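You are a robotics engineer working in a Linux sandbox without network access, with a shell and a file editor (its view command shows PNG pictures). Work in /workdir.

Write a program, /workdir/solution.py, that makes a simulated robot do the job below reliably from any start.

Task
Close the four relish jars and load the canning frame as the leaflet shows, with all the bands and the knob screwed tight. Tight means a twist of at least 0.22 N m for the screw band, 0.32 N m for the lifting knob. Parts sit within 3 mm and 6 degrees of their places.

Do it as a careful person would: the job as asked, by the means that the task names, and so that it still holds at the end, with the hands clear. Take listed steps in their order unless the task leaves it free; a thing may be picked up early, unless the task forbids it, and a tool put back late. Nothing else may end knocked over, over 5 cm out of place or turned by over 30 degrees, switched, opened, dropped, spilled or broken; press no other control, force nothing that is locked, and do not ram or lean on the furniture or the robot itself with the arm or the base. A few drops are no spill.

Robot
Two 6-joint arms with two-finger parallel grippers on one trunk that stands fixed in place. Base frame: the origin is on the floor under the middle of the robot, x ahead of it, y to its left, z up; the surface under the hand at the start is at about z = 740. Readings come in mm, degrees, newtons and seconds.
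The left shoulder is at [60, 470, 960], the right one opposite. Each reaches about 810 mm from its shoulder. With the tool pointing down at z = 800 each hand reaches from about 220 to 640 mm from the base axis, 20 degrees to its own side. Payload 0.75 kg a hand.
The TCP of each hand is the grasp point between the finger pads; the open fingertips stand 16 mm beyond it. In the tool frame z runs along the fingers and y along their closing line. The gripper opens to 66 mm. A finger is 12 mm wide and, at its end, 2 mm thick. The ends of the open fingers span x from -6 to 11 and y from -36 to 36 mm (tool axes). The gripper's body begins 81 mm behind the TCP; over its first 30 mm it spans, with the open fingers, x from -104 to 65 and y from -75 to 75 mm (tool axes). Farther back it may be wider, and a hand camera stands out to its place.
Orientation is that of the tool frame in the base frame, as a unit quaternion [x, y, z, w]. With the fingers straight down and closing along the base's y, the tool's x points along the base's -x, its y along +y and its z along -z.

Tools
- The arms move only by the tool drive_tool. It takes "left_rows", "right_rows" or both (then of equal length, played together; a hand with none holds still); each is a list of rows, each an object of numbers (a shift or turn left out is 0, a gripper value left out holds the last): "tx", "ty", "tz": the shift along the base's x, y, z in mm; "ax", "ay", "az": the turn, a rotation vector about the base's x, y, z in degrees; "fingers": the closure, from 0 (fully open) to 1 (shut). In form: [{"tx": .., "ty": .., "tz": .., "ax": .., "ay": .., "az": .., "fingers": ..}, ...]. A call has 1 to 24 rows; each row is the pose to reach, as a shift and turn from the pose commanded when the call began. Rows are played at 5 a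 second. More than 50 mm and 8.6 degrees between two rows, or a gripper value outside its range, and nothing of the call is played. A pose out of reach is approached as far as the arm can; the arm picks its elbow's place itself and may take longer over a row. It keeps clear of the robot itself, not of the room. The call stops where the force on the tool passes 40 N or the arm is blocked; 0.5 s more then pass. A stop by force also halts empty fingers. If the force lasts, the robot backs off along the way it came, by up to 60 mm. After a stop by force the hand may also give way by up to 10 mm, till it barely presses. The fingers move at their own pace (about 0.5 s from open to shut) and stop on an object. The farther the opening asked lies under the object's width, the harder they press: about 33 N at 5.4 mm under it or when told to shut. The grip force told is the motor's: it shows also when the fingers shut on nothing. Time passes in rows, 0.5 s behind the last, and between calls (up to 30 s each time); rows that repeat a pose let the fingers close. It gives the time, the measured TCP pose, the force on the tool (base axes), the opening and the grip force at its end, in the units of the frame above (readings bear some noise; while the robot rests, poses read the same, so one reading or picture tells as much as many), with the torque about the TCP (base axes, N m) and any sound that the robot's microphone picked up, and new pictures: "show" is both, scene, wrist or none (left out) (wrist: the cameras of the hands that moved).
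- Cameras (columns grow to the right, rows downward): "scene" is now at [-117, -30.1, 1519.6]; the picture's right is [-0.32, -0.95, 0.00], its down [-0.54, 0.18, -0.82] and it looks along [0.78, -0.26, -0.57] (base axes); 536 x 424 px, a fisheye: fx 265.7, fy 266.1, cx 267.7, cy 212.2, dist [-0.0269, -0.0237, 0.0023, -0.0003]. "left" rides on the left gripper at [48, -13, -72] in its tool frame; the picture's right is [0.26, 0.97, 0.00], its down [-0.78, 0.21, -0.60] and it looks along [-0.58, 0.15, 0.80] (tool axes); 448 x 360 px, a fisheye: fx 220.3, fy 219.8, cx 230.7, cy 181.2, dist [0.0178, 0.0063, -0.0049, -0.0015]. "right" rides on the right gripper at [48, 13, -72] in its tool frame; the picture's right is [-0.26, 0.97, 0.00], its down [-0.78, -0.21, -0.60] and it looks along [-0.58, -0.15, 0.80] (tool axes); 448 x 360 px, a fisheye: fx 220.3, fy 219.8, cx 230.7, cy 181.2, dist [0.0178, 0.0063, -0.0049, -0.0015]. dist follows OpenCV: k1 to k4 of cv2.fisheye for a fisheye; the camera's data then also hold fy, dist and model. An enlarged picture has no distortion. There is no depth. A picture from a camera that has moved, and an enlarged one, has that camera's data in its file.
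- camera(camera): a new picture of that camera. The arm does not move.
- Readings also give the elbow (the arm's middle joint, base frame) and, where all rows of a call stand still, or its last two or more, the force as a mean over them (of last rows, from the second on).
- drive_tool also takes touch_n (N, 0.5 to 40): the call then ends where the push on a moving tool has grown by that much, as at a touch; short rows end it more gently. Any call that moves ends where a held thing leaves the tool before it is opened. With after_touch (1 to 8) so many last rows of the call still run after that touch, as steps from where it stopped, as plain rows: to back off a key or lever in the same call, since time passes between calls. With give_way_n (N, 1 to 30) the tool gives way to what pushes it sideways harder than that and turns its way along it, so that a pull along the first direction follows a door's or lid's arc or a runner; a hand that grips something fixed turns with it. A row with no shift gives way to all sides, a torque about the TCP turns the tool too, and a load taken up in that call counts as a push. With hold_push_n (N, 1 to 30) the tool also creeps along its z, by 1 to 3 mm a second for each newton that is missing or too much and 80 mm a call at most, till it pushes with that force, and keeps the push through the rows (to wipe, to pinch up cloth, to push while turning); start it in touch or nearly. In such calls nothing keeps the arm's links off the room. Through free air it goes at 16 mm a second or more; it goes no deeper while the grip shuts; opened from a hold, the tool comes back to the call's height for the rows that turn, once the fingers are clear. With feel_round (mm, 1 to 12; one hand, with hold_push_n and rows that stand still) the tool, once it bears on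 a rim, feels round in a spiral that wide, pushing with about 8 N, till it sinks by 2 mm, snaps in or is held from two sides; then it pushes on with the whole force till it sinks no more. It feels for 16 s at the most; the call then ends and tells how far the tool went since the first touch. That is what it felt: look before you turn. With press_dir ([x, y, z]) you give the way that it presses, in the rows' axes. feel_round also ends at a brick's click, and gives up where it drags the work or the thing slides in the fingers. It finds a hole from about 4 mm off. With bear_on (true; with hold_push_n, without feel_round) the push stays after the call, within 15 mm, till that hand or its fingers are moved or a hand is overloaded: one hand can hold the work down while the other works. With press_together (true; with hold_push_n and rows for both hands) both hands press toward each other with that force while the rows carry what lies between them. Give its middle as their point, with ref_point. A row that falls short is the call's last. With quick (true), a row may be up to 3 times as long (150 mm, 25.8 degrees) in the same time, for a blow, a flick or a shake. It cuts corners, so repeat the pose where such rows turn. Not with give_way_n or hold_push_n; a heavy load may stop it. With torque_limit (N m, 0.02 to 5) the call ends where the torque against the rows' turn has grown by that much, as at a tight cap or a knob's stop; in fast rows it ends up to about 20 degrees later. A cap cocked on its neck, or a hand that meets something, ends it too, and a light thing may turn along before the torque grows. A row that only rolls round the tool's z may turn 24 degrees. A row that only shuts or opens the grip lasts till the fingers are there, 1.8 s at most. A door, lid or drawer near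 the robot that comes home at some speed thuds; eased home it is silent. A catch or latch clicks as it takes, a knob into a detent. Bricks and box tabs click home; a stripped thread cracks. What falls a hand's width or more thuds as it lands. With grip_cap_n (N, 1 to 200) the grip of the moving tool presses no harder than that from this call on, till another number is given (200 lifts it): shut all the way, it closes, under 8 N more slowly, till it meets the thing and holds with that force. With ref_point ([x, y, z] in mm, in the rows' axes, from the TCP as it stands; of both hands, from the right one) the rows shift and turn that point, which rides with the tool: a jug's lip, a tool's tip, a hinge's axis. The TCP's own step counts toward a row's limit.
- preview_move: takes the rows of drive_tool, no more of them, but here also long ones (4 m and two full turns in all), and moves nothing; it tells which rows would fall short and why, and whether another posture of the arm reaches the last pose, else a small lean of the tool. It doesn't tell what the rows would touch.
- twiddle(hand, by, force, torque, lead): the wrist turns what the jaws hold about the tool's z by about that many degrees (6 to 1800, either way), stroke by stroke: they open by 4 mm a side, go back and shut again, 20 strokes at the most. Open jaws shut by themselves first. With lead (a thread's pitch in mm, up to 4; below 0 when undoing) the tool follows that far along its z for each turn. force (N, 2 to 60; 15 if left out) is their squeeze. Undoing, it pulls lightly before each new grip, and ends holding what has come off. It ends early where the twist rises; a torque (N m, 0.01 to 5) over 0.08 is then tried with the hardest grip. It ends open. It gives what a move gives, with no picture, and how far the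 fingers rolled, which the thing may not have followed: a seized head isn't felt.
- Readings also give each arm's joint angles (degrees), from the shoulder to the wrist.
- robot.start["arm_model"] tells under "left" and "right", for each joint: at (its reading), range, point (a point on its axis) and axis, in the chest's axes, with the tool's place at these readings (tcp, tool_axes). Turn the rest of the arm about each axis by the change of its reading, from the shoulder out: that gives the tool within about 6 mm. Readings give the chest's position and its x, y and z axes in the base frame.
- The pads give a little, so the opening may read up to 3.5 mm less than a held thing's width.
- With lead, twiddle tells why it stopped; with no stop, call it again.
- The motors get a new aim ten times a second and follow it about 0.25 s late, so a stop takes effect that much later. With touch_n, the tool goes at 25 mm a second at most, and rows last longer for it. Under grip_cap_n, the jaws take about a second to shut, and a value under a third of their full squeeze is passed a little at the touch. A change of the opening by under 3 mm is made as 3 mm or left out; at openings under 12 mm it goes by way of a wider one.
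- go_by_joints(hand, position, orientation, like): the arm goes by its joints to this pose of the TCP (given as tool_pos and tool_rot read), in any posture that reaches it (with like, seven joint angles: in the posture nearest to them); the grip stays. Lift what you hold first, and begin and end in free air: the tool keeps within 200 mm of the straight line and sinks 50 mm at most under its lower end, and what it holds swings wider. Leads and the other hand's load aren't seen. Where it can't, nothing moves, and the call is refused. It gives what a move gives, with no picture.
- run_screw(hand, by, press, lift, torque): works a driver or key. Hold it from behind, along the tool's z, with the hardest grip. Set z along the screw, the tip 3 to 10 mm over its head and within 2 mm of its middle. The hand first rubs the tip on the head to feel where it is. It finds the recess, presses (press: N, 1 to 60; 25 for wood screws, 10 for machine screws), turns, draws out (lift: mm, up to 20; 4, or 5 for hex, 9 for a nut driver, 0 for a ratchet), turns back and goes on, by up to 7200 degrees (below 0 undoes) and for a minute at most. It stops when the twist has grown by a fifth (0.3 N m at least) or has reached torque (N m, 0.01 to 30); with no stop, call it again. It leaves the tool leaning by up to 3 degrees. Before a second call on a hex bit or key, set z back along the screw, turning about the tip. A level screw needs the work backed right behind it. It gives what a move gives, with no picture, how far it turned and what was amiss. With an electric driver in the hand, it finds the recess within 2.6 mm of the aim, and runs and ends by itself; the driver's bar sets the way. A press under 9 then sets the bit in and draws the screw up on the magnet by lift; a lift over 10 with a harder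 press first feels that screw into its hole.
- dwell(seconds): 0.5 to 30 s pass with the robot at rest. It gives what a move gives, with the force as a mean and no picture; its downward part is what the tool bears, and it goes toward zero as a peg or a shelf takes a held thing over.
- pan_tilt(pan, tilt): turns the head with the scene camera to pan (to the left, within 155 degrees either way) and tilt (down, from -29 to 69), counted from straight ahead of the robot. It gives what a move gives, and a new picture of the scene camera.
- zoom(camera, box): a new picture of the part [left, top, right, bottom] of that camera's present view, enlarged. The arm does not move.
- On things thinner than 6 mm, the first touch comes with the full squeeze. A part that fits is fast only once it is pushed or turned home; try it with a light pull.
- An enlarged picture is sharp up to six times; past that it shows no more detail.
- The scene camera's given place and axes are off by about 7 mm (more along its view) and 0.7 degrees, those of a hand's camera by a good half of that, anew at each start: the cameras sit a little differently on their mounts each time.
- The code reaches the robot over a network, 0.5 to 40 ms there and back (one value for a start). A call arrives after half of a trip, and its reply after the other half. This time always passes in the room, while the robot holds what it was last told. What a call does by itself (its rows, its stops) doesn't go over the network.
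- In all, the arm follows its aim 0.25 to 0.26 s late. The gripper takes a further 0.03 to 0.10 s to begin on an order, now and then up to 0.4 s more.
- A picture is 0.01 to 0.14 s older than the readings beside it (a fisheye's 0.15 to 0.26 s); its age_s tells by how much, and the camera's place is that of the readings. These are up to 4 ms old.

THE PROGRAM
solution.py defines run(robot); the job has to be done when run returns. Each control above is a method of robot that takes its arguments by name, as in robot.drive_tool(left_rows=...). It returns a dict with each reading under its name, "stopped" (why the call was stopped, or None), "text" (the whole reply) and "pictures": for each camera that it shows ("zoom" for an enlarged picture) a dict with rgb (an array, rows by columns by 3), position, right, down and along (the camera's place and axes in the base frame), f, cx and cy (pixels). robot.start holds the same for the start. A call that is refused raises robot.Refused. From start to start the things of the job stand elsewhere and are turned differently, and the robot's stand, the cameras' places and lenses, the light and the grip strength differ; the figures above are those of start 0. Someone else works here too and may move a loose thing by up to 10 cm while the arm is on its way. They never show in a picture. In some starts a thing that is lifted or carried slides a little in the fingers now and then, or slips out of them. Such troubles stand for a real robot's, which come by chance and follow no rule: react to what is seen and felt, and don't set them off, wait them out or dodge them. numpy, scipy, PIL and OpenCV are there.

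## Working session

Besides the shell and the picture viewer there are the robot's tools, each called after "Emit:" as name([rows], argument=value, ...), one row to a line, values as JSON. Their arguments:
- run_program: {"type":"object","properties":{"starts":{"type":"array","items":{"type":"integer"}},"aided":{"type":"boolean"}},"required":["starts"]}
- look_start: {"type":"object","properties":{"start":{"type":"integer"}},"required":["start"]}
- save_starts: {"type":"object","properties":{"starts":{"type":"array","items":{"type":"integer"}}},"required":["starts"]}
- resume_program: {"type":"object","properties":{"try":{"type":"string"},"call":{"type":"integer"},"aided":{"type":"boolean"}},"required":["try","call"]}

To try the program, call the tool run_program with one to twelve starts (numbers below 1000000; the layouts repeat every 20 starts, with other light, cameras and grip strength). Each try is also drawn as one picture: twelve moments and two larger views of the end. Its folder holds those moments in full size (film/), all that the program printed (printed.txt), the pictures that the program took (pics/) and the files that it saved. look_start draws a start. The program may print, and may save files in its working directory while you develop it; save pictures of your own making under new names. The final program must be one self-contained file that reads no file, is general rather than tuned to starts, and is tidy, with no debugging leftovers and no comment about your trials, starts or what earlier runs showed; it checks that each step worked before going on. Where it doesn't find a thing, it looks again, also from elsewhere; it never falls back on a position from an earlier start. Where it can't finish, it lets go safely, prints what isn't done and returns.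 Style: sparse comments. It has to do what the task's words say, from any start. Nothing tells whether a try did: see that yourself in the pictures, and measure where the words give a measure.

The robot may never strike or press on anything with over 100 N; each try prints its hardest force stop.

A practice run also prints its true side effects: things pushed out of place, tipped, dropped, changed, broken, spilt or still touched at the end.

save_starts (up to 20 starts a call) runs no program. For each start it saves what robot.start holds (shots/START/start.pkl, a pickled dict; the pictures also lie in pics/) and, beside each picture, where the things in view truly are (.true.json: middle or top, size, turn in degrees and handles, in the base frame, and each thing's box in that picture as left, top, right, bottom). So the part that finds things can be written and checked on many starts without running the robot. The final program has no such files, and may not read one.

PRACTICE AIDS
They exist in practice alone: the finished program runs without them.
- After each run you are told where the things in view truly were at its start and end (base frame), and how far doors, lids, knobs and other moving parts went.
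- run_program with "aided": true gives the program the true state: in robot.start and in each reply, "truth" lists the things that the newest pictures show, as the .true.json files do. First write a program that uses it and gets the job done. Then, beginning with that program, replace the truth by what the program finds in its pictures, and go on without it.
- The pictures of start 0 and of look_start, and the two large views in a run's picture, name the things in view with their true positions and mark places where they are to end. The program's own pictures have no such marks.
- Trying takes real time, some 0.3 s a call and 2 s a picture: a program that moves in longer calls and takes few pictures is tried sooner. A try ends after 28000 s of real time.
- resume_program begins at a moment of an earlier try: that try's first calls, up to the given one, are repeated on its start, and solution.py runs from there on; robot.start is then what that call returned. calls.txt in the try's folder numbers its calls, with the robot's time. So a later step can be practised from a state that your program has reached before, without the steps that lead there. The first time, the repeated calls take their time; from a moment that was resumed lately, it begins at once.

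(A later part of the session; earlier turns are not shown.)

```bash
cd /workdir && cat src/g_job.py
```

```text
# ---------------------------------------------------------------- the steps of the leaflet

ORDER = ("plate", "jar", "ring", "lid", "band", "cross", "knob")
LEVELS = {"plate": 6, "jar": 6, "ring": 78, "lid": 76, "band": 71.5, "cross": 90.5, "knob": 108.5}
BEARERS = {"plate": "base", "jar": "plate", "ring": "jar", "lid": "jar", "band": "jar", "cross": "base", "knob": "base"}
HOLES = PITCH * np.array([(1, 1), (1, -1), (-1, 1), (-1, -1)])
LOOKOUTS = [((-28, 0, 0), 0), ((-10, 40, 0), 20), ((-10, -40, 0), 20), ((0, 0, 0), 0), ((30, 0, 0), 20)]
STROKE = 160


def across(off):
    """The facings at which the fingers close about along this direction."""
    return [bearing(off) + turn + slant for turn in (90, -90) for slant in (0, 12, -12)]


class Job(Handler):
    def seat(self, kind, on, aside=(0, 0)):
        """Where the underside of a part belongs."""
        return apply(on.pose, (*aside, 0)) * (1, 1, 0) + (TABLE + LEVELS[kind]) * UP

    def bare_jar(self, kind):
        return next(jar for jar in self.of("jar") if all(p.on is not jar for p in self.of(kind)))

    def candidates(self, kind, near=None):
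        """The loose parts of a kind: fallen ones first, then the nearest to the frame or to this point."""
        near = self.one("base").at if near is None else near
        return sorted(self.loose(kind), key=lambda p: (not p.fallen, norm(p.at - near)))

    def place_of(self, part):
        if part.kind == "jar":
            nearest = lambda on: min((self.seat("jar", on, hole) for hole in HOLES), key=lambda p: norm(p - part.at))
            return (nearest(part.on) + nearest(part.on.on)) / 2
        return self.seat(part.kind, part.on)

    def attach(self, part, on, above=0.0):
        part.on, part.level, part.fallen = on, TABLE + LEVELS[part.kind] + above, False
        part.pose = upright(part.pose, part.level)

    def detach(self, part):
        """Counts a part as loose again, so that it is taken and placed anew."""
        part.on, part.level, part.fallen = None, part.at[2], True
        raise Trouble(f"the {part.kind} does not sit as it should")

    def sight_from(self, poses, sight):
        """Looks from one pose after another, till what is sought shows."""
        trouble = Trouble("there is no place to look from")
        for T in poses:
            self.travel(self.left, T)
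            try:
                return sight()
            except Trouble as unseen:
                trouble = unseen
        raise trouble

    def draw_near(self, T, sight):
        """Carries a jar up to the frame, and looks at both before lifting it over the edge."""
        arm, base = self.left, self.one("base")
        way = self.way_to(arm, T, arm.points())
        while way and np.abs((inv(base.pose) @ way[-1] @ arm.grip)[:2, 3]).max() < 122:
            way.pop()
        if len(way) > 2:
            arm.follow(way)
            self.check_grip(arm)
            with suppress(Trouble):
                sight(14, 5)

    def bring(self, seat, entry, sight, yaw=None, R=None):
        """Holds the part just over its seat, having seen both from aside and from there."""
        arm = self.left
        free = R is None
        if free:
            poses = placings(arm.grip, seat() + 5 * UP, yaw and yaw())
            _, k = self.best(arm, poses, hand_points(HOLDS[arm.held.kind].opening), slack=.5,
                             carry=Carry(arm.held, arm.grip, arm.pose))
            if k is None:
                raise Trouble(f"the {arm.held.kind} can't be placed as it is held")
            R = poses[k][:3, :3]

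        def pose(height):
            turn = yaw_of(frame(R=R) @ arm.grip)
            turn += wrap(yaw() - turn, 90) if yaw else 0
            if free:
                return standing(*seat() + height * UP, turn) @ inv(arm.grip)
            return frame(seat() + height * UP - R @ arm.grip[:3, 3], R)

        lookouts = [(R @ aside * (1, 1, 0), max(entry + 28, CRUISE - 15 - seat()[2]) + rise) for aside, rise in LOOKOUTS]
        if arm.held.kind == "jar":
            lookouts.insert(0, (np.zeros(3), entry + 22))
            self.draw_near(pose(entry + 22), sight)
        spots = (arm.drawn_in(frame(aside) @ pose(height)) for aside, height in lookouts)
        spots = (T for T in spots if self.passable(arm, [T], arm.points(), 8))
        self.sight_from(islice(spots, 3), lambda: (self.check_grip(arm), sight(14, 5)))
        over = pose(max(entry + 20, (arm.pose @ arm.grip)[2, 3] - seat()[2]))
        arm.follow(arm.path(arm.pose, over, 15) + arm.path(over, pose(entry + 13), 12))
        with suppress(Trouble):
            sight(0, 1)
        arm.move(pose(entry + 9), 5)
        return apply(pose(0), arm.tip)

    def insert(self, point, entry, spacing, bite=4.0):
        """Lowers the held part till it is in by so much; where it meets a rim, it tries the nearest spot that is left."""
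        arm, tried, drift = self.left, [], np.zeros(3)
        spots = sorted(square_grid(4 * spacing, spacing / 4), key=norm)
        for _ in range(20):
            spot = next(s for s in spots if all(norm(s - other) > .8 * spacing for other in tried))
            arm.settle(point + spot + (entry + (13 if tried else 6)) * UP, .35 * spacing, 4.5, 5)
            arm.lower(point + spot - drift + (entry - bite - 1) * UP, 2.5, 2.5)
            note("peck", arm.held.kind, spot[:2], arm.at - point, arm.force)
            tried.append((arm.at - point) * (1, 1, 0))
            if arm.at[2] < point[2] + entry - bite:
                return point + tried[-1]
            drift = np.clip(drift + .4 * (tried[-1] - spot), -2, 2)
            arm.move(up(arm.pose, 15), 6)
        raise Trouble(f"the {arm.held.kind} does not go in")

    def push_home(self, point, within=3.5):
        arm = self.left
        for attempt in range(6):
            arm.lower(point - 5 * UP, 3, 3)
            note("home", arm.held.kind, arm.at - point, arm.force)
            if arm.at[2] < point[2] + within:
                return arm.bear(1)
            arm.bear(7)
            arm.wiggle(3 + attempt)
        raise Trouble(f"the {arm.held.kind} does not go down")

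    def leave(self, on, height, above=0.0):
        arm, part = self.left, self.left.held
        self.release(arm)
        self.attach(part, on, above)
        arm.move(up(arm.pose, height), 10)

    def hover(self, point, opening, facings=FACINGS, x=3.0):
        """The easiest upright pose with the fingertips round a point."""
        poses = [frame(point - pointing(f) @ (x, 0, 16), pointing(f)) for f in facings]
        _, k = self.best(self.left, poses, hand_points(opening)[hand_points(opening)[:, 2] < 0])
        if k is None:
            raise Trouble("the frame is out of the left hand's reach")
        return poses[k]

    def compare(self, part, root, spread, radius=None):
        """Measures a part against what bears it, in one picture; tells whether it was seen."""
        arm, point = self.left, part.at + .6 * part.shape.height * UP
        view = arm.hide_fingers(arm.picture(point, radius or 1.5 * part.shape.radius + 10), arm.gap)
        turns = range(-42, 43, 7) if part.kind in SQUARE else [0]
        motions = [standing(*self.place_of(part), yaw_of(part.pose) + turn) @ inv(part.pose) for turn in turns]
        motions.append(frame(seek([view], self.stack(part), self.parts, 7)))
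        return self.likeliest(part, motions, lambda: self.measure([view], root, 2.5, freed=(part, spread)))

    def misfit(self, part, radius=None):
        """How far a part is off its place, and its axis; one that is not there is given up for lost."""
        for attempt in range(2):
            root = part.on if part.on.kind == "jar" else self.one("base")
            if self.compare(part, root, (3, 3, 3, 7, 7, 5), radius):
                off = part.at - self.place_of(part)
                note("sits", part.kind, off, part.pose[:2, 2] * 57.3)
                return off, part.pose[:3, 2]
            self.view_from_above(part, 60 + 60 * attempt)
            self.look_at_frame(self.left, 16)
        self.lose(part)
        raise Trouble(f"the {part.kind} is not on the {part.on.kind}")

    def askew(self, part):
        return wrap(yaw_of(part.pose) - yaw_of(part.on.pose) - 45 * (part.kind == "cross"), 90)

    def confirm(self, part, aside, rise, tilt, radius=None):
        off, _ = self.misfit(part, radius)
        if norm(off[:2]) > aside or off[2] > rise or tilt_of(part.pose) > tilt:
            self.detach(part)
        part.pose = upright(part.pose, part.level)

    def sight_frame(self, half, aside):
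        self.look_at_frame(self.left, half, aside)

    def sight_jar(self, jar):
        return lambda half, aside: self.look(self.left, jar, half, aside, jar.at + 78 * UP, 48)

    def sight_post(self, half, aside):
        base = self.one("base")
        self.look(self.left, base, half, aside, base.at + 95 * UP, 75)

    def place_plate(self):
        arm, base, plate = self.left, self.one("base"), self.candidates("plate")[0]
        if norm((plate.at - base.at)[:2]) > 150:
            self.drag(25)
        seat, yaw = lambda: self.seat("plate", base), lambda: yaw_of(base.pose)
        self.fetch([plate], seat, 0, yaw(), 50, 90)
        for _ in range(3):
            point = self.insert(self.bring(seat, 90, self.sight_frame, yaw), 86, 2.2, 10)
            self.push_home(point, 16)
            if arm.at[2] < point[2] + 6:
                return self.leave(base, 90)
        raise Trouble("the plate's legs stand on the rim")

    def check_plate(self, plate):
        self.confirm(plate, 3.5, 7, 5)
        note("plate yaw", self.askew(plate))
        if abs(self.askew(plate)) > 6:
            self.detach(plate)
        plate.on.pose = standing(*plate.on.at, yaw_of(plate.on.pose) + self.askew(plate))

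    def place_jar(self):
        arm, plate = self.left, self.one("plate")
        self.drag(40)
        holes = [h for h in HOLES if all(norm(jar.at - self.seat("jar", plate, h)) > 20 for jar in self.of("jar") if jar.on)]
        # Near holes first; of the last two the far one, so that no jar has to be lifted over another.
        hole = (max if len(holes) == 2 else min)(holes, key=lambda h: norm(self.seat("jar", plate, h) - arm.shoulder))
        jars = self.candidates("jar", np.array([self.top[0, 0] + 150, plate.at[1] + 100, TABLE]))
        seat = lambda: self.seat("jar", plate, hole)
        self.fetch(jars, seat, steepest=0 if norm((seat() - arm.shoulder)[:2]) < 570 else 35)
        point = self.bring(seat, 24, self.sight_frame)
        self.push_home(self.insert(point, 24, 2.0, 7))
        self.leave(plate, 60)

    def check_jar(self, jar):
        self.confirm(jar, 5, 6, 6, 75)

    def place_ring(self):
        """Hooks the ring's far side over the jar's lip and lets the near side down."""
        while self.drag(12):
            pass
        arm, jar = self.left, self.bare_jar("ring")
        seat = lambda: self.seat("ring", jar)
        self.fetch(self.candidates("ring"), seat, 10)
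        side = np.sign(arm.grip[1, 3])
        level = frame(arm.grip[:3, 3], pointing(0))
        poses = [T @ frame(R=rot((10 * side, 0, 0))) for T in placings(level, seat() + 15 * UP)]
        _, k = self.best(arm, poses, hand_points(14))
        if k is None:
            raise Trouble("the frame is out of the left hand's reach")
        R = poses[k][:3, :3]
        far = side * unit(R[:, 1] * (1, 1, 0))
        point = self.bring(lambda: seat() + 2 * far + 3.3 * UP, 6, self.sight_jar(jar), R=R)
        arm.settle(point + 12 * UP, .4, 4)
        arm.lower(point, 2, 2.5)
        note("ring down", arm.at - point, arm.force)
        arm.nudge(arm.steps_for(0, point - 3.5 * far - arm.at), 2)
        ring = arm.held
        self.release(arm, 14)
        self.attach(ring, jar)
        ring.pose = frame(seat())
        arm.move(up(arm.pose, 25), 8)

    def view_from_above(self, part, height=30):
        self.move_near(self.hover(part.at + (part.shape.height + height) * UP, 66, x=23), 66)

    def move_near(self, T, opening):
        """Goes to a pose over the frame; directly if that is close by and clear."""
        arm = self.left
        path = arm.path(arm.pose, T, 12)
        if not arm.parked and norm(T[:3, 3] - arm.pose[:3, 3]) < 70 and arm.passes(path) and all(
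                clearance(apply(X, hand_points(w)), self.parts, 4) > 3 for X in path for w in (round(arm.gap), opening)):
            arm.follow(path, fingers=1 - opening / 66)
        else:
            self.travel(arm, T, opening)

    def touch(self, point, opening, facings=FACINGS, x=3.0, stay=False):
        """Sets the fingertips down on something at about this point; tells how much higher that is."""
        arm = self.left
        self.move_near(up(self.hover(point, opening, facings, x), 16), opening)
        point = point - x * arm.pose[:3, 0]
        arm.settle(point + 14 * UP, .5, 4)
        arm.lower(point - 5 * UP, 2, 2.2)
        note("touch", arm.at - point, arm.force)
        height = arm.at[2] - point[2]
        if not stay:
            arm.move(up(arm.pose, 20), 8)
        return height

    def pinch(self, point, off, wide, narrow):
        """Closes the fingers evenly round a point, along the line on which something lies off it."""
        arm = self.left
        self.move_near(up(self.hover(point, wide, across(off)), 22), wide)
        point = point - 3 * arm.pose[:3, 0]
        arm.settle(point + 18 * UP, .4, 4)
        if arm.lower(point, 2.5, 2.2) or arm.at[2] < point[2] + 2:
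            arm.settle(point, .4, 4, 3)
            arm.set_fingers(narrow, 4)
            note("pinch", arm.at - point, arm.gap)
            arm.set_fingers(wide)
        arm.move(up(arm.pose, 24), 8)

    def check_ring(self, ring):
        jar = ring.on
        for _ in range(6):
            self.view_from_above(ring)
            off, axis = self.misfit(ring)
            if norm(off[:2]) < 1.0 and off[2] < 1.3 and norm(axis[:2]) < .04:
                return self.attach(ring, jar)
            if norm(off[:2]) > 9:
                break
            if norm(off[:2]) > 1.0:
                self.pinch(jar.at + 69 * UP, off, 60, 44)
            else:
                self.touch(jar.at + 76 * UP, 42, across(axis))
        self.detach(ring)

    def place_lid(self):
        arm, jar = self.left, self.bare_jar("lid")
        seat = lambda: self.seat("lid", jar)
        self.fetch(self.candidates("lid"), seat, 4, steepest=25)
        point = self.bring(seat, 6, self.sight_jar(jar))
        arm.settle(point + 10 * UP, .35, 2.5)
        arm.lower(point, 2.5, 2.5)
        note("lid down", arm.at - point, arm.force)
        arm.bear(1)
        self.leave(jar, 20)

    def check_lid(self, lid):
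        jar = lid.on
        for _ in range(4):
            self.view_from_above(lid)
            off, _ = self.misfit(lid)
            if norm(off[:2]) > 7:
                break
            if norm(off[:2]) > 2:
                self.pinch(self.place_of(lid) + 8 * UP, off, 62, 45)
            elif self.touch(self.place_of(lid) + 12 * UP, 24) < 1.8:
                return self.attach(lid, jar)
        self.detach(lid)

    def grip_to_turn(self, part):
        """Takes a band or the knob where it sits, with the wrist wound back."""
        arm, hold = self.left, HOLDS[part.kind]
        T = Grasp(bearing(part.at - arm.shoulder), 0, -STROKE).pose(part)
        self.move_near(up(T, 26), hold.opening - 3)
        (self.sight_jar(part.on) if part.kind == "band" else self.sight_post)(4, 2)
        point = apply(Grasp(0).pose(part), arm.tip) * (1, 1, 0) + (part.level + hold.height + hold.depth - 16) * UP
        arm.settle(point + 22 * UP, .5, 5)
        arm.lower(point, 3, 3)
        arm.set_fingers(0, 4)
        note("regrip", part.kind, arm.at - point, arm.gap, part.at[2] - part.level)
        if not hold.fits(arm.gap):
            raise Trouble(f"the fingers missed the {part.kind}")

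    def turn(self, part, press, limit, steps):
        """Turns what the fingers hold as far as the wrist goes, or till the twist passes a limit."""
        arm = self.left
        arm.bear(press)
        top = arm.at[2]
        for _ in range(steps):
            arm.load(press * UP, .6, 2 * STROKE / steps)
            note("turn", part.kind, arm.at - part.at, arm.force, arm.twist)
            if arm.twist > limit:
                break
        part.level = max(part.level - max(0.0, top - arm.at[2]), TABLE + LEVELS[part.kind])

    def let_go(self, part):
        arm = self.left
        arm.bear(0)
        arm.set_fingers(HOLDS[part.kind].opening - 3)
        part.pose = upright(part.pose, part.level)
        arm.move(up(arm.pose, 24), 8)

    def place_band(self):
        arm, jar = self.left, self.bare_jar("band")
        seat = lambda: self.seat("band", jar)
        self.fetch(self.candidates("band"), seat, 6, steepest=25)
        point = self.insert(self.bring(seat, 16.5, self.sight_jar(jar)), 16.5, 1.4)
        for radius in 3, 4, 5:
            arm.lower(point, 2.5, 2.5)
            note("band down", arm.at - point, arm.force)
            if arm.at[2] < point[2] + 6.5:
                break
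            arm.bear(7)
            arm.wiggle(radius)
        arm.bear(1)
        self.leave(jar, 24, np.clip(arm.at[2] - point[2], 5, 12))

    def twist_band(self, band, side):
        """Turns the band by the fingertips on its top, pressing the jar down and against its hole so that it holds."""
        arm, twists = self.left, [0.0] * 3
        try:
            for k in range(20):
                x, y = arm.pose[:3, :2].T
                arm.load(31.5 * UP + (k > 1) * (7 * side * y + x * np.clip(arm.force @ x, -5, 5)), .6, 3.5 * (k > 3), .5)
                lever = (band.at - arm.at) / 1e3
                twists.append(arm.twist - max(0, np.cross(lever, arm.force)[2]))
                note("twist", lever * 1e3, arm.force, twists[-1])
                if np.mean(twists[-3:]) > .32 or norm(lever[:2]) > .008:
                    break
        except Trouble:
            arm.relax()
        arm.bear(1)
        arm.move(up(arm.pose, 20), 8)
        return max(np.convolve(twists, np.ones(3) / 3))

    def centre_jar(self, band):
        jar = band.on
        for _ in range(3):
            self.view_from_above(band)
            self.compare(jar, jar.on.on, (3, 3, .02, .02, .02, .1), 85)
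            off = jar.at - self.place_of(jar)
            note("centre", off, judge())
            if norm(off[:2]) < 1.2:
                return
            self.pinch(band.at - off * (1, 1, 0) + 7 * UP, off, 64, 48)
            self.shift(jar, frame(-off * (1, 1, 0)))

    def check_band(self, band):
        arm, jar, best = self.left, band.on, 0.0
        for attempt in range(8):
            for _ in range(0 if best > .15 else 2 if band.level > TABLE + LEVELS["band"] + 3 else 1):
                self.grip_to_turn(band)
                self.turn(band, 12, .2, 4)
                self.let_go(band)
            self.view_from_above(band)
            self.sight_jar(jar)(4, 2)
            height = self.touch(self.place_of(band) + 19 * UP, 45, [bearing(band.at - arm.shoulder) + 20], 1.5, True)
            self.attach(band, jar, max(0.0, height))
            if height > 2.5:
                arm.move(up(arm.pose, 20), 8)
                continue
            best = max(best, self.twist_band(band, (-1) ** attempt))
            note("tight", best)
            if best > max(.26, .3 - .01 * attempt):
                self.attach(band, jar)
                return self.centre_jar(band)
        raise Trouble("a band does not get tight")

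    def place_cross(self):
        base = self.one("base")
        seat, yaw = lambda: self.seat("cross", base), lambda: yaw_of(base.pose) + 45
        self.fetch(self.candidates("cross"), seat, 0, yaw(), 10)
        point = self.bring(seat, 27.5, self.sight_post, yaw)
        self.push_home(self.insert(point, 27.5, 2.8, 8))
        self.leave(base, 50)

    def check_cross(self, cross):
        self.confirm(cross, 3, 4, 5)
        note("cross yaw", self.askew(cross))
        if abs(self.askew(cross)) > 3.5:
            self.detach(cross)

    def place_knob(self):
        """Starts the knob on its thread, and lets go only once it holds against a light pull."""
        arm, base = self.left, self.one("base")
        seat = lambda: self.seat("knob", base)
        knob = self.fetch(self.candidates("knob"), seat, 10)
        for peck in [np.zeros(3)] + [heading(a) for a in range(0, 360, 60)]:
            point = self.bring(seat, 9.5, self.sight_post, R=pointing(bearing(base.at - arm.shoulder), 0, -STROKE))
            arm.settle(point + 1.3 * peck + 14 * UP, .3, 2.5)
            note("checkpoint", "knob")
            arm.lower(point + 1.3 * peck, 2, 2.5)
            note("knob down", arm.at - point, arm.force)
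            self.turn(knob, 6, .4, 4)
            if arm.held_down():
                arm.bear(0)
                self.leave(base, 24, 4)
                knob.pose = frame(seat() + 4 * UP)
                return
        raise Trouble("the knob does not take the thread")

    def check_knob(self, knob):
        arm = self.left
        for _ in range(12):
            self.grip_to_turn(knob)
            self.turn(knob, 12, .4, 8)
            twist = arm.twist
            if twist > .4:
                arm.load(12 * UP, .6, 8)
                twist = arm.twist
            note("tight", twist, knob.level - TABLE)
            self.let_go(knob)
            if twist > .4:
                return
        raise Trouble("the knob does not get tight")

    def free_hand(self, arm):
        """Sets down what a hand holds, on a free spot or else just below; what it has dropped counts as lost."""
        if arm.parked:
            return
        arm.relax()
        if arm.held and arm.gap > 1.5:
            with suppress(Trouble):
                self.set_down(arm)
        if arm.held:
            part, arm.held.pose = arm.held, arm.pose @ arm.grip
            if arm.gap > 1.5:
                with suppress(Trouble):
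                    arm.lower(arm.at * (1, 1, 0) + TABLE * UP, 3, 2.5)
                self.release(arm)
            arm.held, part.fallen = None, True
            self.lose(part)
        elif arm.squeeze > 5:
            arm.set_fingers(min(66, arm.gap + 12))

    def retrieve(self, kind, near=None):
        """Hunts for a part; one that has landed in its place counts as put there, and is checked in its turn."""
        part = self.hunt(kind, near)
        for on in self.of(BEARERS.get(kind)) if part else ():
            vacant, part.on = kind == "jar" or all(p.on is not on for p in self.of(kind)), on
            off = part.at - self.place_of(part)
            if vacant and norm(off[:2]) < 6 and off[2] < 11 and tilt_of(part.pose) < 10:
                return self.attach(part, on, max(0.0, off[2]) * (kind in ("band", "knob")))
            part.on = None

    def recover(self):
        """Frees the hands, and looks at the table afresh."""
        for arm in self.arms:
            self.free_hand(arm)
        self.survey([kind for kind in self.COUNTS if not any(p.fallen and p.kind == kind for p in self.lost)])
        lost, self.lost = self.lost, []
        for part in lost:
            if len(self.of(part.kind)) < self.COUNTS[part.kind]:
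                self.retrieve(part.kind, part.middle)
        if any(ring.on for ring in self.of("ring")):
            self.drag(30)

    def get_bearings(self, tilt):
        for arm in self.arms:
            self.park(arm)
        self.parts.clear()
        self.head.face_table(tilt)
        tiles = self.survey(("jar", "band", "knob", "ring", "lid"))
        self.calibrate(tiles)
        self.take_stock(tiles)
        self.calibrate(tiles + self.look_round(self.right) + self.look_round(self.left))
        self.survey()
        for arm in self.arms:
            self.feel_table(arm)

    def begin(self):
        for tilt in 50, 44, 56:
            with suppress(Trouble):
                return self.get_bearings(tilt)
        raise Trouble("the table could not be made out")

    def missing(self):
        """How many parts of each kind are not yet in place, in the leaflet's order."""
        counts = {kind: self.COUNTS[kind] - sum(p.done for p in self.of(kind)) for kind in ORDER}
        return {kind: count for kind, count in counts.items() if count > 0}

    def search(self, kind):
        """Looks for a part with the head, in the frame and in any posture, and with the hands' cameras."""
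        count = len(self.of(kind))
        for look in self.survey, lambda: self.retrieve(kind, self.one("base").at), lambda: self.search_by_hand(kind):
            look()
            if len(self.of(kind)) > count:
                return
        self.decoys.clear()
        raise Trouble(f"a {kind} is missing")

    def advance(self, kind):
        part = next((p for p in self.of(kind) if p.on and not p.done), None)
        if part:
            getattr(self, f"check_{kind}")(part)
            part.done, self.unrest = True, 0
            note("checkpoint", kind + str(sum(p.done for p in self.of(kind))))
        elif self.loose(kind):
            getattr(self, f"place_{kind}")()
        else:
            self.search(kind)

    def work(self):
        setbacks, upset = Counter(), False
        while self.missing():
            kind = next(iter(self.missing()))
            try:
                if upset:
                    self.recover()
                upset = False
                self.advance(kind)
            except Trouble as trouble:
                note("trouble", trouble)
                setbacks[kind], self.unrest, upset = setbacks[kind] + 1, self.unrest + 1, True
                if setbacks[kind] > 12:
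                    raise

    def finish(self):
        """Lets go of anything that is still held, and takes both hands away."""
        for arm in self.arms:
            with suppress(Trouble):
                self.free_hand(arm)
            with suppress(Trouble):
                self.park(arm)


def run(robot):
    job = Job(robot)
    try:
        job.begin()
        job.work()
    except Trouble as trouble:
        print(f"Stopped: {trouble}.")
    finally:
        job.finish()
    undone = ", ".join(f"{count} x {kind}" for kind, count in job.missing().items())
    print(f"Not in place or not tight: {undone}." if undone else "The frame is loaded; bands and knob are tight.")
```

```bash
cd /workdir && cat src/f_handle.py
```

```text
# ---------------------------------------------------------------- taking, carrying and setting down

class Hold(NamedTuple):
    height: float
    depth: float
    opening: float
    gap: float

    def fits(self, gap):
        return abs(gap - self.gap) < min(2.6, .47 * self.gap)


# Where the pads meet a part, how far along the fingers that is, and the opening before and after.
HOLDS = {"base": Hold(102, 10, 34, 7), "plate": Hold(39, 11, 40, 19), "jar": Hold(49, 11, 66, 55),
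         "ring": Hold(2, 14.5, 22, 3), "lid": Hold(10, 13, 58, 45.5), "band": Hold(12, 10, 65, 52),
         "cross": Hold(13.5, 10, 42, 23), "knob": Hold(16, 11, 50, 35)}
FACINGS = np.arange(-180, 180, 15)
LEANS = (0, 10, 15, 20, 25, 30, 35, 40, 45, 50)
CRUISE = TABLE + 148
PACE = 13.0
JAWS = lattice((-2.5, -5, 16), (9, 5, 20), 4)


def on_edge(part):
    return part.kind == "ring" and tilt_of(part.pose) > 50


class Grasp(NamedTuple):
    facing: float
    lean: float = 0.0
    roll: float = 0.0
    around: float = 0.0

    def point(self, part):
        """What comes between the pads. A ring is taken by its wall, so far round."""
        return apply(part.pose, HOLDS[part.kind].height * UP + 21.6 * (part.kind == "ring") * heading(self.around))

    def pose(self, part):
        """Parts that get screwed are held on the wrist's axis."""
        R, x = pointing(self.facing, self.lean, self.roll), 3.0
        if part.kind == "ring":
            x -= np.clip(18 * R[2, 0], -5, 5)
        elif part.kind in ("band", "knob") and not self.lean:
            x = 0.0
        T = frame(self.point(part) - R @ (x, 0, HOLDS[part.kind].depth), R)
        return up(T, part.fallen * max(0, TABLE + 1 - apply(T, [(-2.5, 0, 16), (9, 0, 16)])[:, 2].min()))


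def grasps(part, lean):
    """The ways to take a part at a lean, in sets that hold it alike."""
    axis, around = part.pose[:3, 2], lambda direction: bearing(direction @ part.pose[:3, :3])
    if on_edge(part) or part.fallen and part.kind != "ring" and abs(axis[2]) < .995:
        # The fingers close along the axis of a ring on its edge, and square to that of anything else.
        seen = {facing: axis @ pointing(facing, lean) for facing in (FACINGS if lean else [0])}
        if on_edge(part):
            return [[Grasp(facing, lean, bearing(a) + roll + skew, around(UP) + turn) for facing, a in seen.items()
                     for roll in (90, -90) for skew in (0, -15, 15) if abs(a[2]) < .65]
                    for turn in (-85, -60, -30, 0, 30, 60, 85)]
        return [[Grasp(facing, lean, bearing(a) + roll)] for facing, a in seen.items() for roll in (0, 180)]
    sets = [[Grasp(facing, lean, roll, around(heading(facing + side))) for facing in FACINGS]
            for roll in ((0, 180) if lean else (0,)) for side in ((-90, 90) if part.kind == "ring" else (0,))]
    return [[g] for alike in sets for g in alike] if part.kind in SQUARE else sets


def opening_for(part):
    return 13 if on_edge(part) else HOLDS[part.kind].opening


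class Carry(NamedTuple):
    """A part, how it lies in the hand, and the tool's pose from which it is carried."""
    part: Part
    grip: np.ndarray
    origin: np.ndarray

    @property
    def points(self):
        return np.vstack([hand_points(HOLDS[self.part.kind].opening), apply(self.grip, self.part.bulk.points)])

    @property
    def stance(self):
        """The frame in the hand that is set down level: the part's own, unless the hand would have to lean too far.

        In that case a jar is laid on its side, and anything else is left to tip over onto its underside."""
        pose = self.origin @ self.grip
        if self.part.kind == "ring" and tilt_of(pose) < 35:
            return inv(self.origin) @ upright(pose, pose[2, 3])
        if tilt_of(self.grip) > 114:
            return self.grip
        angle = tilt_of(self.grip) + 90 if self.part.kind == "jar" else 130
        return frame(self.grip[:3, 3], rot(angle * unit(np.cross(UP, self.grip[:3, 2]))))


def placings(grip, point, yaw=None):
    """The tool's poses with the held part standing at a point."""
    return [standing(*point, turn) @ inv(grip) for turn in (FACINGS if yaw is None else yaw + np.arange(0, 360, 90))]


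class Handler(Bench):
    def room(self, T, points, enough=10.0, load=None):
        """How clear of everything but the load these points on the tool stay on their way down to a pose."""
        P, others = apply(T, points), [p for p in self.parts if p is not load]
        if P[:, 2].min() < TABLE - 2:
            return min(0.0, P[:, 2].min() - TABLE + 3)
        return min(clearance(P + height * UP, others, enough) for height in (0, 12, 35))

    def aloft(self, arm, T, points):
        """The pose over this one at which the points pass over everything on the table."""
        return arm.drawn_in(up(T, max(0, CRUISE - apply(T, points)[:, 2].min())))

    def route(self, arm, origin, T, points, load=None):
        """A way across the table from over one pose to over another; a jar stays level on it."""
        start, end = self.aloft(arm, origin, points), self.aloft(arm, T, points)
        middle = (start[:3, 3] + end[:3, 3]) / 2
        routes = [[], [up(start, 70), up(end, 70)]]
        routes += [[frame(middle + (-back, 0, rise), X[:3, :3])] for back in (0, 70) for rise in (0, 70)
                   for X in (start, end)]
        for stops in routes + [[self.ready(arm)]] * (load is None or load.kind != "jar"):
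            stops = [start, *stops, end]
            way = [X for a, b in zip(stops, stops[1:]) for X in arm.path(a, b, 25 if load else 40)]
            if self.passable(arm, way, points):
                return way
        return None

    def best(self, arm, poses, points, extra=0.0, slack=0.0, carry=None):
        """The cost and the index of the pose that is easiest to reach and has room; after setbacks the choice varies."""
        costs = np.array([arm.strain(T, slack) for T in poses]) + extra
        costs += np.clip(self.unrest - 1, 0, 3) * self.dice.random(len(poses))
        if carry:
            costs += [norm(offset(T, carry.origin)[3:]) / 500 for T in poses]
        best = np.inf, None
        for k in np.argsort(costs):
            T = poses[k]
            if costs[k] >= best[0]:
                break
            if self.passable(arm, [arm.drawn_in(up(T, 60)), self.aloft(arm, T, points)], points, 8):
                room = self.room(T, points, load=carry.part if carry else arm.held)
                cost = costs[k] + 10 / room - 1 if room > 1.5 else np.inf
                if carry and cost < best[0]:
                    way = self.route(arm, carry.origin, T, carry.points, carry.part)
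                    cost += roundabout(np.array([X[:3, 3] for X in way])) / 60 if way else np.inf
                if cost < best[0]:
                    best = cost, k
        return best

    def hindrance(self, spots):
        """How far the frame would have to stay from where the left hand works best, with a jar on each spot."""
        base = self.one("base")
        way = np.linspace(base.at, self.left.shoulder * (1, 1, 0) + 475 * heading(-16) + TABLE * UP, 12)
        blocked = np.abs((spots[:, None] - way) @ base.pose[:3, :2]).max(2) < 130
        return np.max(blocked * np.linalg.norm(way - way[-1], axis=1), 1)

    def free_spots(self, part, steepest=0, farthest=np.inf):
        """Places for a part, each with what it costs the left hand to get on from there, the cheapest first."""
        low, high = self.top
        spots = lattice((*low + 60, TABLE), (*high - 60, TABLE), 18)
        reach = np.linalg.norm((spots - self.left.shoulder)[:, :2], axis=1)
        lean = np.maximum(reach - 558, 0) / 4
        costs = np.linalg.norm(spots - part.at, axis=1) / 150 + (lean / 15) ** 2 + 4 * (lean > steepest)
        costs[(reach < 330) | (reach > farthest)] = np.inf
        if part.kind == "jar":
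            costs += self.hindrance(spots) / 40
        disc = np.vstack([circle(r, z, n=r)[0] for r in (8, 20, 32, 44) for z in (5, 20)])
        others, found = [p for p in self.parts if p is not part], []
        for k in np.argsort(costs)[:np.isfinite(costs).sum()]:
            if all(norm(spots[k] - other) > 24 for _, other in found) and clearance(disc + spots[k], others, 3) > 2:
                found.append((costs[k], spots[k]))
        return found

    def staging(self, arm, carry, spots, slack=0.0):
        """The cost and the tool's pose for setting a part down on one of the spots."""
        (part, grip, _), stance, (low, high) = carry, carry.stance, self.top
        on_top = lambda P: np.all((P[:, :2] > low + 10) & (P[:, :2] < high - 10))
        best, lowest = (np.inf, None), apply(inv(stance), carry.points)[:, 2].min()
        fall = apply(inv(stance) @ grip, part.bulk.points)[:, 2].min() - lowest
        for price, spot in spots if fall < 5 + 20 * slack else ():
            if price < best[0] and norm((spot - arm.shoulder)[:2]) < 590 + 200 * norm(stance[2, :2]):
                poses = [T for T in placings(stance, spot - lowest * UP) if on_top(apply(T @ grip, part.bulk.points))]
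                # A jar that has to lie is easiest to stand up with its mouth toward the left shoulder.
                outward, axes = heading(bearing(spot - self.left.shoulder)), [T[:3, :3] @ grip[:3, 2] for T in poses]
                averted = [8 * (part.kind == "jar") * (norm(axis[:2]) + axis @ outward) for axis in axes]
                cost, k = self.best(arm, poses, carry.points, averted, slack, carry)
                if cost + price < best[0]:
                    best = cost + price, poses[k]
        return best

    def plan(self, part, arms, steepest, then):
        """The cheapest arm and grasp, where then(arm, carry) prices what is to follow."""
        hold, best = HOLDS[part.kind], (np.inf, None, None)
        most_slant = 66 if part.kind in SQUARE else 142

        def hampered(T):
            on_rail = part.kind == "ring" and clearance(apply(T, JAWS), self.of("rails"), 1) < .5
            hidden = on_edge(part) and apply(inv(T), part.middle)[0] < 0
            cramped = part.fallen and self.room(T, hand_points(hold.gap + 5), load=part) < 1.5
            return 3 * on_rail + 8 * hidden + 10 * cramped

        for lean in (lean for lean in LEANS if lean <= steepest):
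            price = (lean / 15) ** 2
            for arm in arms:
                for alike in grasps(part, lean) if price < best[0] else ():
                    poses = [g.pose(part) for g in alike]
                    cost, k = self.best(arm, poses, hand_points(opening_for(part)), [hampered(T) for T in poses])
                    if cost + price < best[0]:
                        T = poses[k]
                        pose = upright(part.pose, part.at[2]) if part.kind == "ring" else part.pose
                        slant = 180 - tilt_of(inv(T) @ pose)
                        cost += (max(lean, slant) / 15) ** 2
                        if slant < most_slant and cost < best[0]:
                            cost += then(arm, Carry(part, inv(T) @ pose, T))
                            best = min(best, (cost, arm, alike[k]), key=lambda choice: choice[0])
        return best[1:]

    def track(self, arm, start, end):
        """A line between two spots on which the load has bare table under it as far as can be."""
        low, high = self.top
        spots = lattice((*low, TABLE), (*high, TABLE), 10)[:, :2]
        tree, reach = KDTree(spots), np.linalg.norm(spots - arm.shoulder[:2], axis=1)
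        first, last = ends = tree.query([start, end])[1]
        costs = 1 + 30 * ((reach > max(570, *reach[ends])) | (reach < min(300, *reach[ends])))
        costs += 4 * np.any((spots < low + 55) | (spots > high - (135, 55)), 1)
        for part in (p for p in self.parts if p is not arm.held):
            P = apply(part.pose, part.bulk.points)
            for things in P, P[P[:, 2] > TABLE + 45]:
                costs += 4 * (KDTree(things[:, :2]).query(spots)[0] < min(arm.held.bulk.radius, 90) + 16)
        a, b = tree.query_pairs(24, output_type="ndarray").T
        links = csr_matrix((np.linalg.norm(spots[a] - spots[b], axis=1) * (costs[a] + costs[b]), (a, b)), (tree.n,) * 2)
        onward, stops = dijkstra(links, False, last, True)[1], [first]
        while stops[-1] != last:
            stops.append(onward[stops[-1]])
        return np.vstack([start, spots[stops[2:-2]], end])

    def detour(self, arm, T):
        """The way to a pose with the load led along its track."""
        under = lambda X: (X @ arm.grip)[:2, 3]
        track = self.track(arm, under(arm.pose), under(T))
        way = arm.path(arm.pose, T, PACE * (norm(offset(T, arm.pose)[:3]) + 1) / (mileage(track)[-1] + 1))
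        return [frame((*spot - under(X), 0)) @ X for X, spot in zip(way, resampled(track, len(way)))]

    def skim(self, arm, way, T, points):
        """Brings a way down as far as the things under it allow, so that a load that slips does not fall far."""
        others, low = [p for p in self.parts if p is not arm.held], []
        room = lambda X: clearance(apply(up(X, -8), points), others, 12)
        for over in (arm.pose, *way):
            heights = np.arange(TABLE + 26, CRUISE + 6, 6) - apply(over, points)[:, 2].min()
            poses = [arm.drawn_in(up(over, height)) for height in heights]
            enough = min(room(poses[-1]), clearance(apply(up(poses[0], 12), points), self.of("rails"), 12)) - 1
            low.append(next((X for X in poses if arm.passes([X]) and room(X) > enough), poses[-1]))
        spots = np.array([X[:3, 3] for X in (arm.pose, *low, T)])
        slope = lambda X: np.max(spots[:, 2] - 1.5 * np.linalg.norm((spots - X[:3, 3])[:, :2], axis=1)) - X[2, 3]
        stops = [arm.pose] + [arm.drawn_in(up(X, slope(X))) for X in low] + [T]
        return [X for a, b in zip(stops, stops[1:]) if norm(offset(b, a)) > 1 or b is T for X in line(a, b, 1.3 * PACE, 8)]

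    def way_to(self, arm, T, points):
        """Up, across and down to a pose; with a load, low over the table."""
        self.use(arm)
        if arm.held:
            way = self.skim(arm, self.detour(arm, T), T, points)
            if self.passable(arm, way, points):
                return way
        way = self.route(arm, arm.pose, T, points, arm.held)
        if not way:
            raise Trouble(f"the {arm.side} arm has no way there")
        if arm.held and self.passable(arm, skimmed := self.skim(arm, way, T, points), points):
            return skimmed
        rise = self.aloft(arm, arm.pose, points)[2, 3] - arm.pose[2, 3]
        return arm.path(arm.pose, up(arm.pose, rise), 18) * int(rise > 2) + way + arm.path(way[-1], T, 22)

    def travel(self, arm, T, opening=None):
        way = self.way_to(arm, T, arm.points(max(arm.gap, opening or 0)))
        arm.follow(way, fingers=None if opening is None else 1 - opening / 66)

    def retire(self, arm):
        if not arm.parked:
            self.travel(arm, self.ready(arm))

    def park(self, arm):
        if self.parts and not arm.parked and norm(arm.pose[:3, 3] - self.ready(arm)[:3, 3]) > 30:
            self.retire(arm)
        super().park(arm)

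    def peer(self, point, radius):
        """Pictures of what lies round a point, taken from above on three sides of it."""
        arm, views = min(self.arms, key=lambda a: norm((point - a.shoulder)[:2]) - 60 * a.sign), []
        for turn in 100, 0, -100:
            facing = bearing(point - arm.shoulder) + turn
            for back in 0, 60, 120:
                spot = point * (1, 1, 0) + 50 * heading(facing + 180) - back * heading(facing - turn)
                T = arm.drawn_in(frame(spot + (TABLE + 185) * UP, pointing(facing)))
                if self.passable(arm, [T], hand_points(66), 15):
                    self.travel(arm, T, 66)
                    views.append(arm.hide_fingers(arm.picture(point, radius), 66))
                    break
        return views

    def hunt(self, kind, near=None):
        """Searches for a part that may have fallen: round where it was last, then wherever the head sees the like."""

        def suspects():
            if near is not None:
                yield near
            tiles, (low, high) = self.survey(()), self.top
            matches = [any_posture(tiles, kind, spot, self.parts) for spot in lattice((*low + 110, 0), (*high - 110, 0), 230)]
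            yield from (part.middle for share, part in sorted(matches, key=lambda m: -m[0])[:3] if share > .45)

        for spot in suspects():
            views = self.peer(spot * (1, 1, 0) + (TABLE + 35) * UP, 110 + .6 * SHAPES[kind].radius)
            share, part = any_posture(views, kind, spot, self.parts)
            note("hunt", kind, spot, share, part, views)
            if share > (.6 if kind == "jar" else .7):
                part.level, part.fallen = part.at[2], True
                if kind == "ring" and tilt_of(part.pose) > 90:
                    part.pose = part.pose @ frame(4 * UP, rot((180, 0, 0)))
                if tilt_of(part.pose) < 3 and part.at[2] < TABLE + 3:
                    part = Part(kind, upright(part.pose, TABLE))
                self.parts.append(part)
                return part
        return None

    def feel_table(self, arm):
        """Touches the table on a free spot, to learn how far the fingertips reach beyond the camera."""
        low, high = self.top
        spots = lattice((*low + 30, TABLE), (*high - 30, TABLE), 15)
        spots = spots[np.argsort(np.abs(np.linalg.norm((spots - arm.shoulder)[:, :2], axis=1) - 460))]
        for spot in spots[:400]:
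            T = frame(spot + 16 * UP, pointing(bearing(spot - arm.shoulder)))
            if self.room(up(T, 2), hand_points(20), 25) > 18 and self.best(arm, [up(T, 2)], hand_points(20))[1] == 0:
                self.travel(arm, up(T, 18), 20)
                if not arm.lower(spot - 7 * UP, 2, 2.2) and arm.at[2] < TABLE + 6:
                    note("table", arm.side, arm.at - spot, arm.force)
                    arm.errors[[8, 11]] -= arm.at[2] - TABLE
                    arm.pose = arm.true_pose(arm.q, arm.errors)
                return

    def close_on(self, arm, part, grasp, sight):
        """Brings the fingers round a part, guided by two looks, and shuts them."""
        hold, opening = HOLDS[part.kind], opening_for(part)
        self.travel(arm, up(grasp.pose(part), 62), opening)
        sight(16)
        arm.move(up(grasp.pose(part), 22), 12)
        sight(0)
        if self.room(grasp.pose(part), hand_points(opening)) < -1.5:
            raise Trouble(f"there is no room for the fingers at the {part.kind}")
        point = apply(grasp.pose(part), arm.tip)
        arm.settle(point + 22 * UP, 1.0, 6)
        arm.lower(point, 3, 3)
        note("at grasp", part.kind, grasp, arm.at - point, arm.force)
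        if arm.at[2] > point[2] + 3:
            raise Trouble(f"the fingers met something above the {part.kind}")
        grip = inv(arm.pose) @ part.pose
        grip[1, 3] -= apply(inv(arm.pose), grasp.point(part))[1]
        arm.set_fingers(0, 4)
        if not (hold.fits(arm.gap) or part.fallen and 0 < arm.gap - hold.gap < 3.5):
            arm.set_fingers(opening)
            raise Trouble(f"the fingers missed the {part.kind}")
        return grip

    def take(self, arm, part, grasp):
        """Lifts a part; tells whether it lies well in the fingers."""
        try:
            grip = self.close_on(arm, part, grasp, lambda half: self.look(arm, part, half, 3 + half / 4))
        except Trouble:
            part.fallen |= self.unrest > 0
            self.lose(part)
            self.decoys.append(part)
            raise
        arm.move(up(arm.pose, 28), 8)
        arm.held, arm.grip, part.on, part.level, part.fallen = part, grip, None, TABLE, False
        return self.check_grip(arm) < 4.5 and tilt_of(part.pose) < 5

    def release(self, arm, opening=None):
        part = arm.held
        part.pose = arm.pose @ arm.grip
        arm.set_fingers(opening or HOLDS[part.kind].opening)
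        arm.held = None

    def set_down(self, arm, spots=()):
        """Stands the held part on one of these spots, or on any that is free."""
        part = arm.held
        part.pose = arm.pose @ arm.grip
        _, T = self.staging(arm, Carry(part, arm.grip, arm.pose), [*spots, *self.free_spots(part)], .5)
        if T is None:
            raise Trouble(f"there is no free spot for the {part.kind}")
        self.travel(arm, up(T, 30))
        point = apply(T, arm.tip)
        arm.lower(point - 7 * UP, 3, 2.5)
        note("set down", part.kind, arm.at - point, arm.force)
        arm.bear(1)
        self.release(arm)
        part.fallen, part.pose = tilt_of(part.pose) > 60, upright(part.pose, TABLE)
        arm.move(up(arm.pose, 30), 10)
        if part.fallen:
            self.lose(part)
            raise Trouble(f"the {part.kind} had to be set down on its side")

    def fetch(self, parts, seat, above=0, yaw=None, steepest=0, entry=0):
        """Gets one of the parts into the left hand so that it can be placed; if need be by way of free spots."""

        def placing(arm, carry):
            poses = placings(carry.grip, seat() + above * UP, yaw)
            too_high = [np.inf if arm.strain(up(T, entry), .2) == np.inf else 0 for T in poses]
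            return self.best(arm, poses, hand_points(HOLDS[carry.part.kind].opening), too_high, carry=carry)[0]

        for _ in range(6):
            for part in parts:
                arm, grasp = self.plan(part, [self.left], steepest, placing)
                direct, spots = arm is not None, []
                if not direct:
                    nearer = np.clip(norm((part.at - self.left.shoulder)[:2]) - 30, 558, 700)
                    spots = self.free_spots(part, steepest, nearer)
                    arm, grasp = self.plan(part, self.arms, 50, lambda arm, carry: self.staging(arm, carry, spots)[0])
                if arm:
                    break
            else:
                raise Trouble(f"the {part.kind} is out of reach")
            note("fetch", part.kind, part.at, arm.side, direct, grasp)
            if self.take(arm, part, grasp) and direct:
                return part
            self.set_down(arm, spots)
            parts = [part]
            if part.kind == "jar":
                self.drag(40)
        raise Trouble(f"the {part.kind} could not be taken level")

    def drag_plan(self, gain):
        """Arm, grasp and the shifts by which the frame gets nearer to where the left hand works best."""
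        base = self.one("base")
        others = [p for p in self.parts if p not in self.stack(base)]
        outline = apply(base.pose, np.vstack([P for z in (4, 12) for P, _ in square(86, z)]))
        sweep = circle(192, TABLE + 175)[0]
        low, high = self.top
        rings = [] if self.loose("jar") else self.loose("ring")
        fallen = [p for p in others if p.fallen]
        away = lambda part, spot: np.abs((part.middle - spot) @ base.pose[:3, :2]).max()
        if any(away(p, base.at) < 85 for p in fallen) or any(p.on for p in self.of("cross")):
            return None

        def cost(spot):
            reach = norm((spot - self.left.shoulder)[:2])
            cramped = max(0, -clearance(sweep + spot * (1, 1, 0), self.of("rails"), 1))
            crowded = sum(max(0, 150 - away(p, spot)) for p in rings) + sum(2 * max(0, 170 - away(p, spot)) for p in fallen)
            return max(0, reach - 475) + 3 * max(0, 430 - reach) + cramped + crowded + .15 * max(0, 330 - spot[1])

        def leg(a, b):
            return [a + (b - a) * t for t in np.linspace(1, 0, int(norm(b - a) / 12) + 2)]

        shifts = square_grid(270, 10)
        corners = outline[:, :2].min(0), outline[:, :2].max(0)
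        shifts = shifts[np.all((corners[0] + shifts[:, :2] > low + 15) & (corners[1] + shifts[:, :2] < high - 15), 1)]
        costs = np.array([cost(base.at + s) + .05 * norm(s) for s in shifts])
        margin = min(9, clearance(outline, others, 10) - 1)
        points = hand_points(HOLDS["base"].opening)
        for k in np.argsort(costs):
            if costs[k] > cost(base.at) - gain:
                break
            if clearance(outline + shifts[k], others, 13) < 12:
                continue
            for via in np.array([(0, 0, 0), (30, 0, 0), (60, 0, 0), (60, 60, 0)]):
                way = leg(via, shifts[k]) + leg(0 * via, via)
                if all(clearance(outline + s, others, 13) > margin for s in way):
                    break
            else:
                continue
            for lean in LEANS + (55,):
                for arm in self.arms:
                    alike = [g for each in grasps(base, lean) for g in each]
                    poses = [g.pose(base) for g in alike]
                    extra = [max(arm.strain(frame(s) @ T) for s in (shifts[k], (via + shifts[k]) / 2, via)) for T in poses]
                    _, n = self.best(arm, poses, points, extra)
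                    if n is not None and all(clearance(apply(frame(s) @ poses[n], points), others, 6) > 5 for s in way):
                        return arm, alike[n], [via, shifts[k]][not via.any():]
        return None

    def look_at_frame(self, arm, half, aside=None):
        base = self.one("base")
        self.look(arm, base, half, aside or 3 + half / 4, base.at + 60 * UP, 130)

    def drag(self, gain=35):
        """Slides the frame by its post."""
        plan, base = self.drag_plan(gain), self.one("base")
        if plan is None:
            return False
        arm, grasp, shifts = plan
        note("drag", base.at, shifts[-1], arm.side, grasp, shifts)
        origin = base.at
        self.close_on(arm, base, grasp, lambda half: self.look_at_frame(arm, half))
        start, held = arm.at, frame((origin - base.at) * (1, 1, 0)) @ arm.pose
        try:
            for shift in shifts:
                arm.move(frame(shift) @ held, 5)
                note("dragged", arm.at - apply(frame(shift) @ held, arm.tip), arm.force)
                arm.settle(apply(frame(shift) @ held, arm.tip), 4, 6, 4)
                note("dragged", arm.at - apply(frame(shift) @ held, arm.tip), arm.force)
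        finally:
            self.shift(base, frame((arm.at - start) * (1, 1, 0)))
        arm.relax()
        arm.set_fingers(HOLDS["base"].opening)
        arm.move(up(arm.pose, 50), 15)
        self.look_at_frame(arm, 16)
        return True
```

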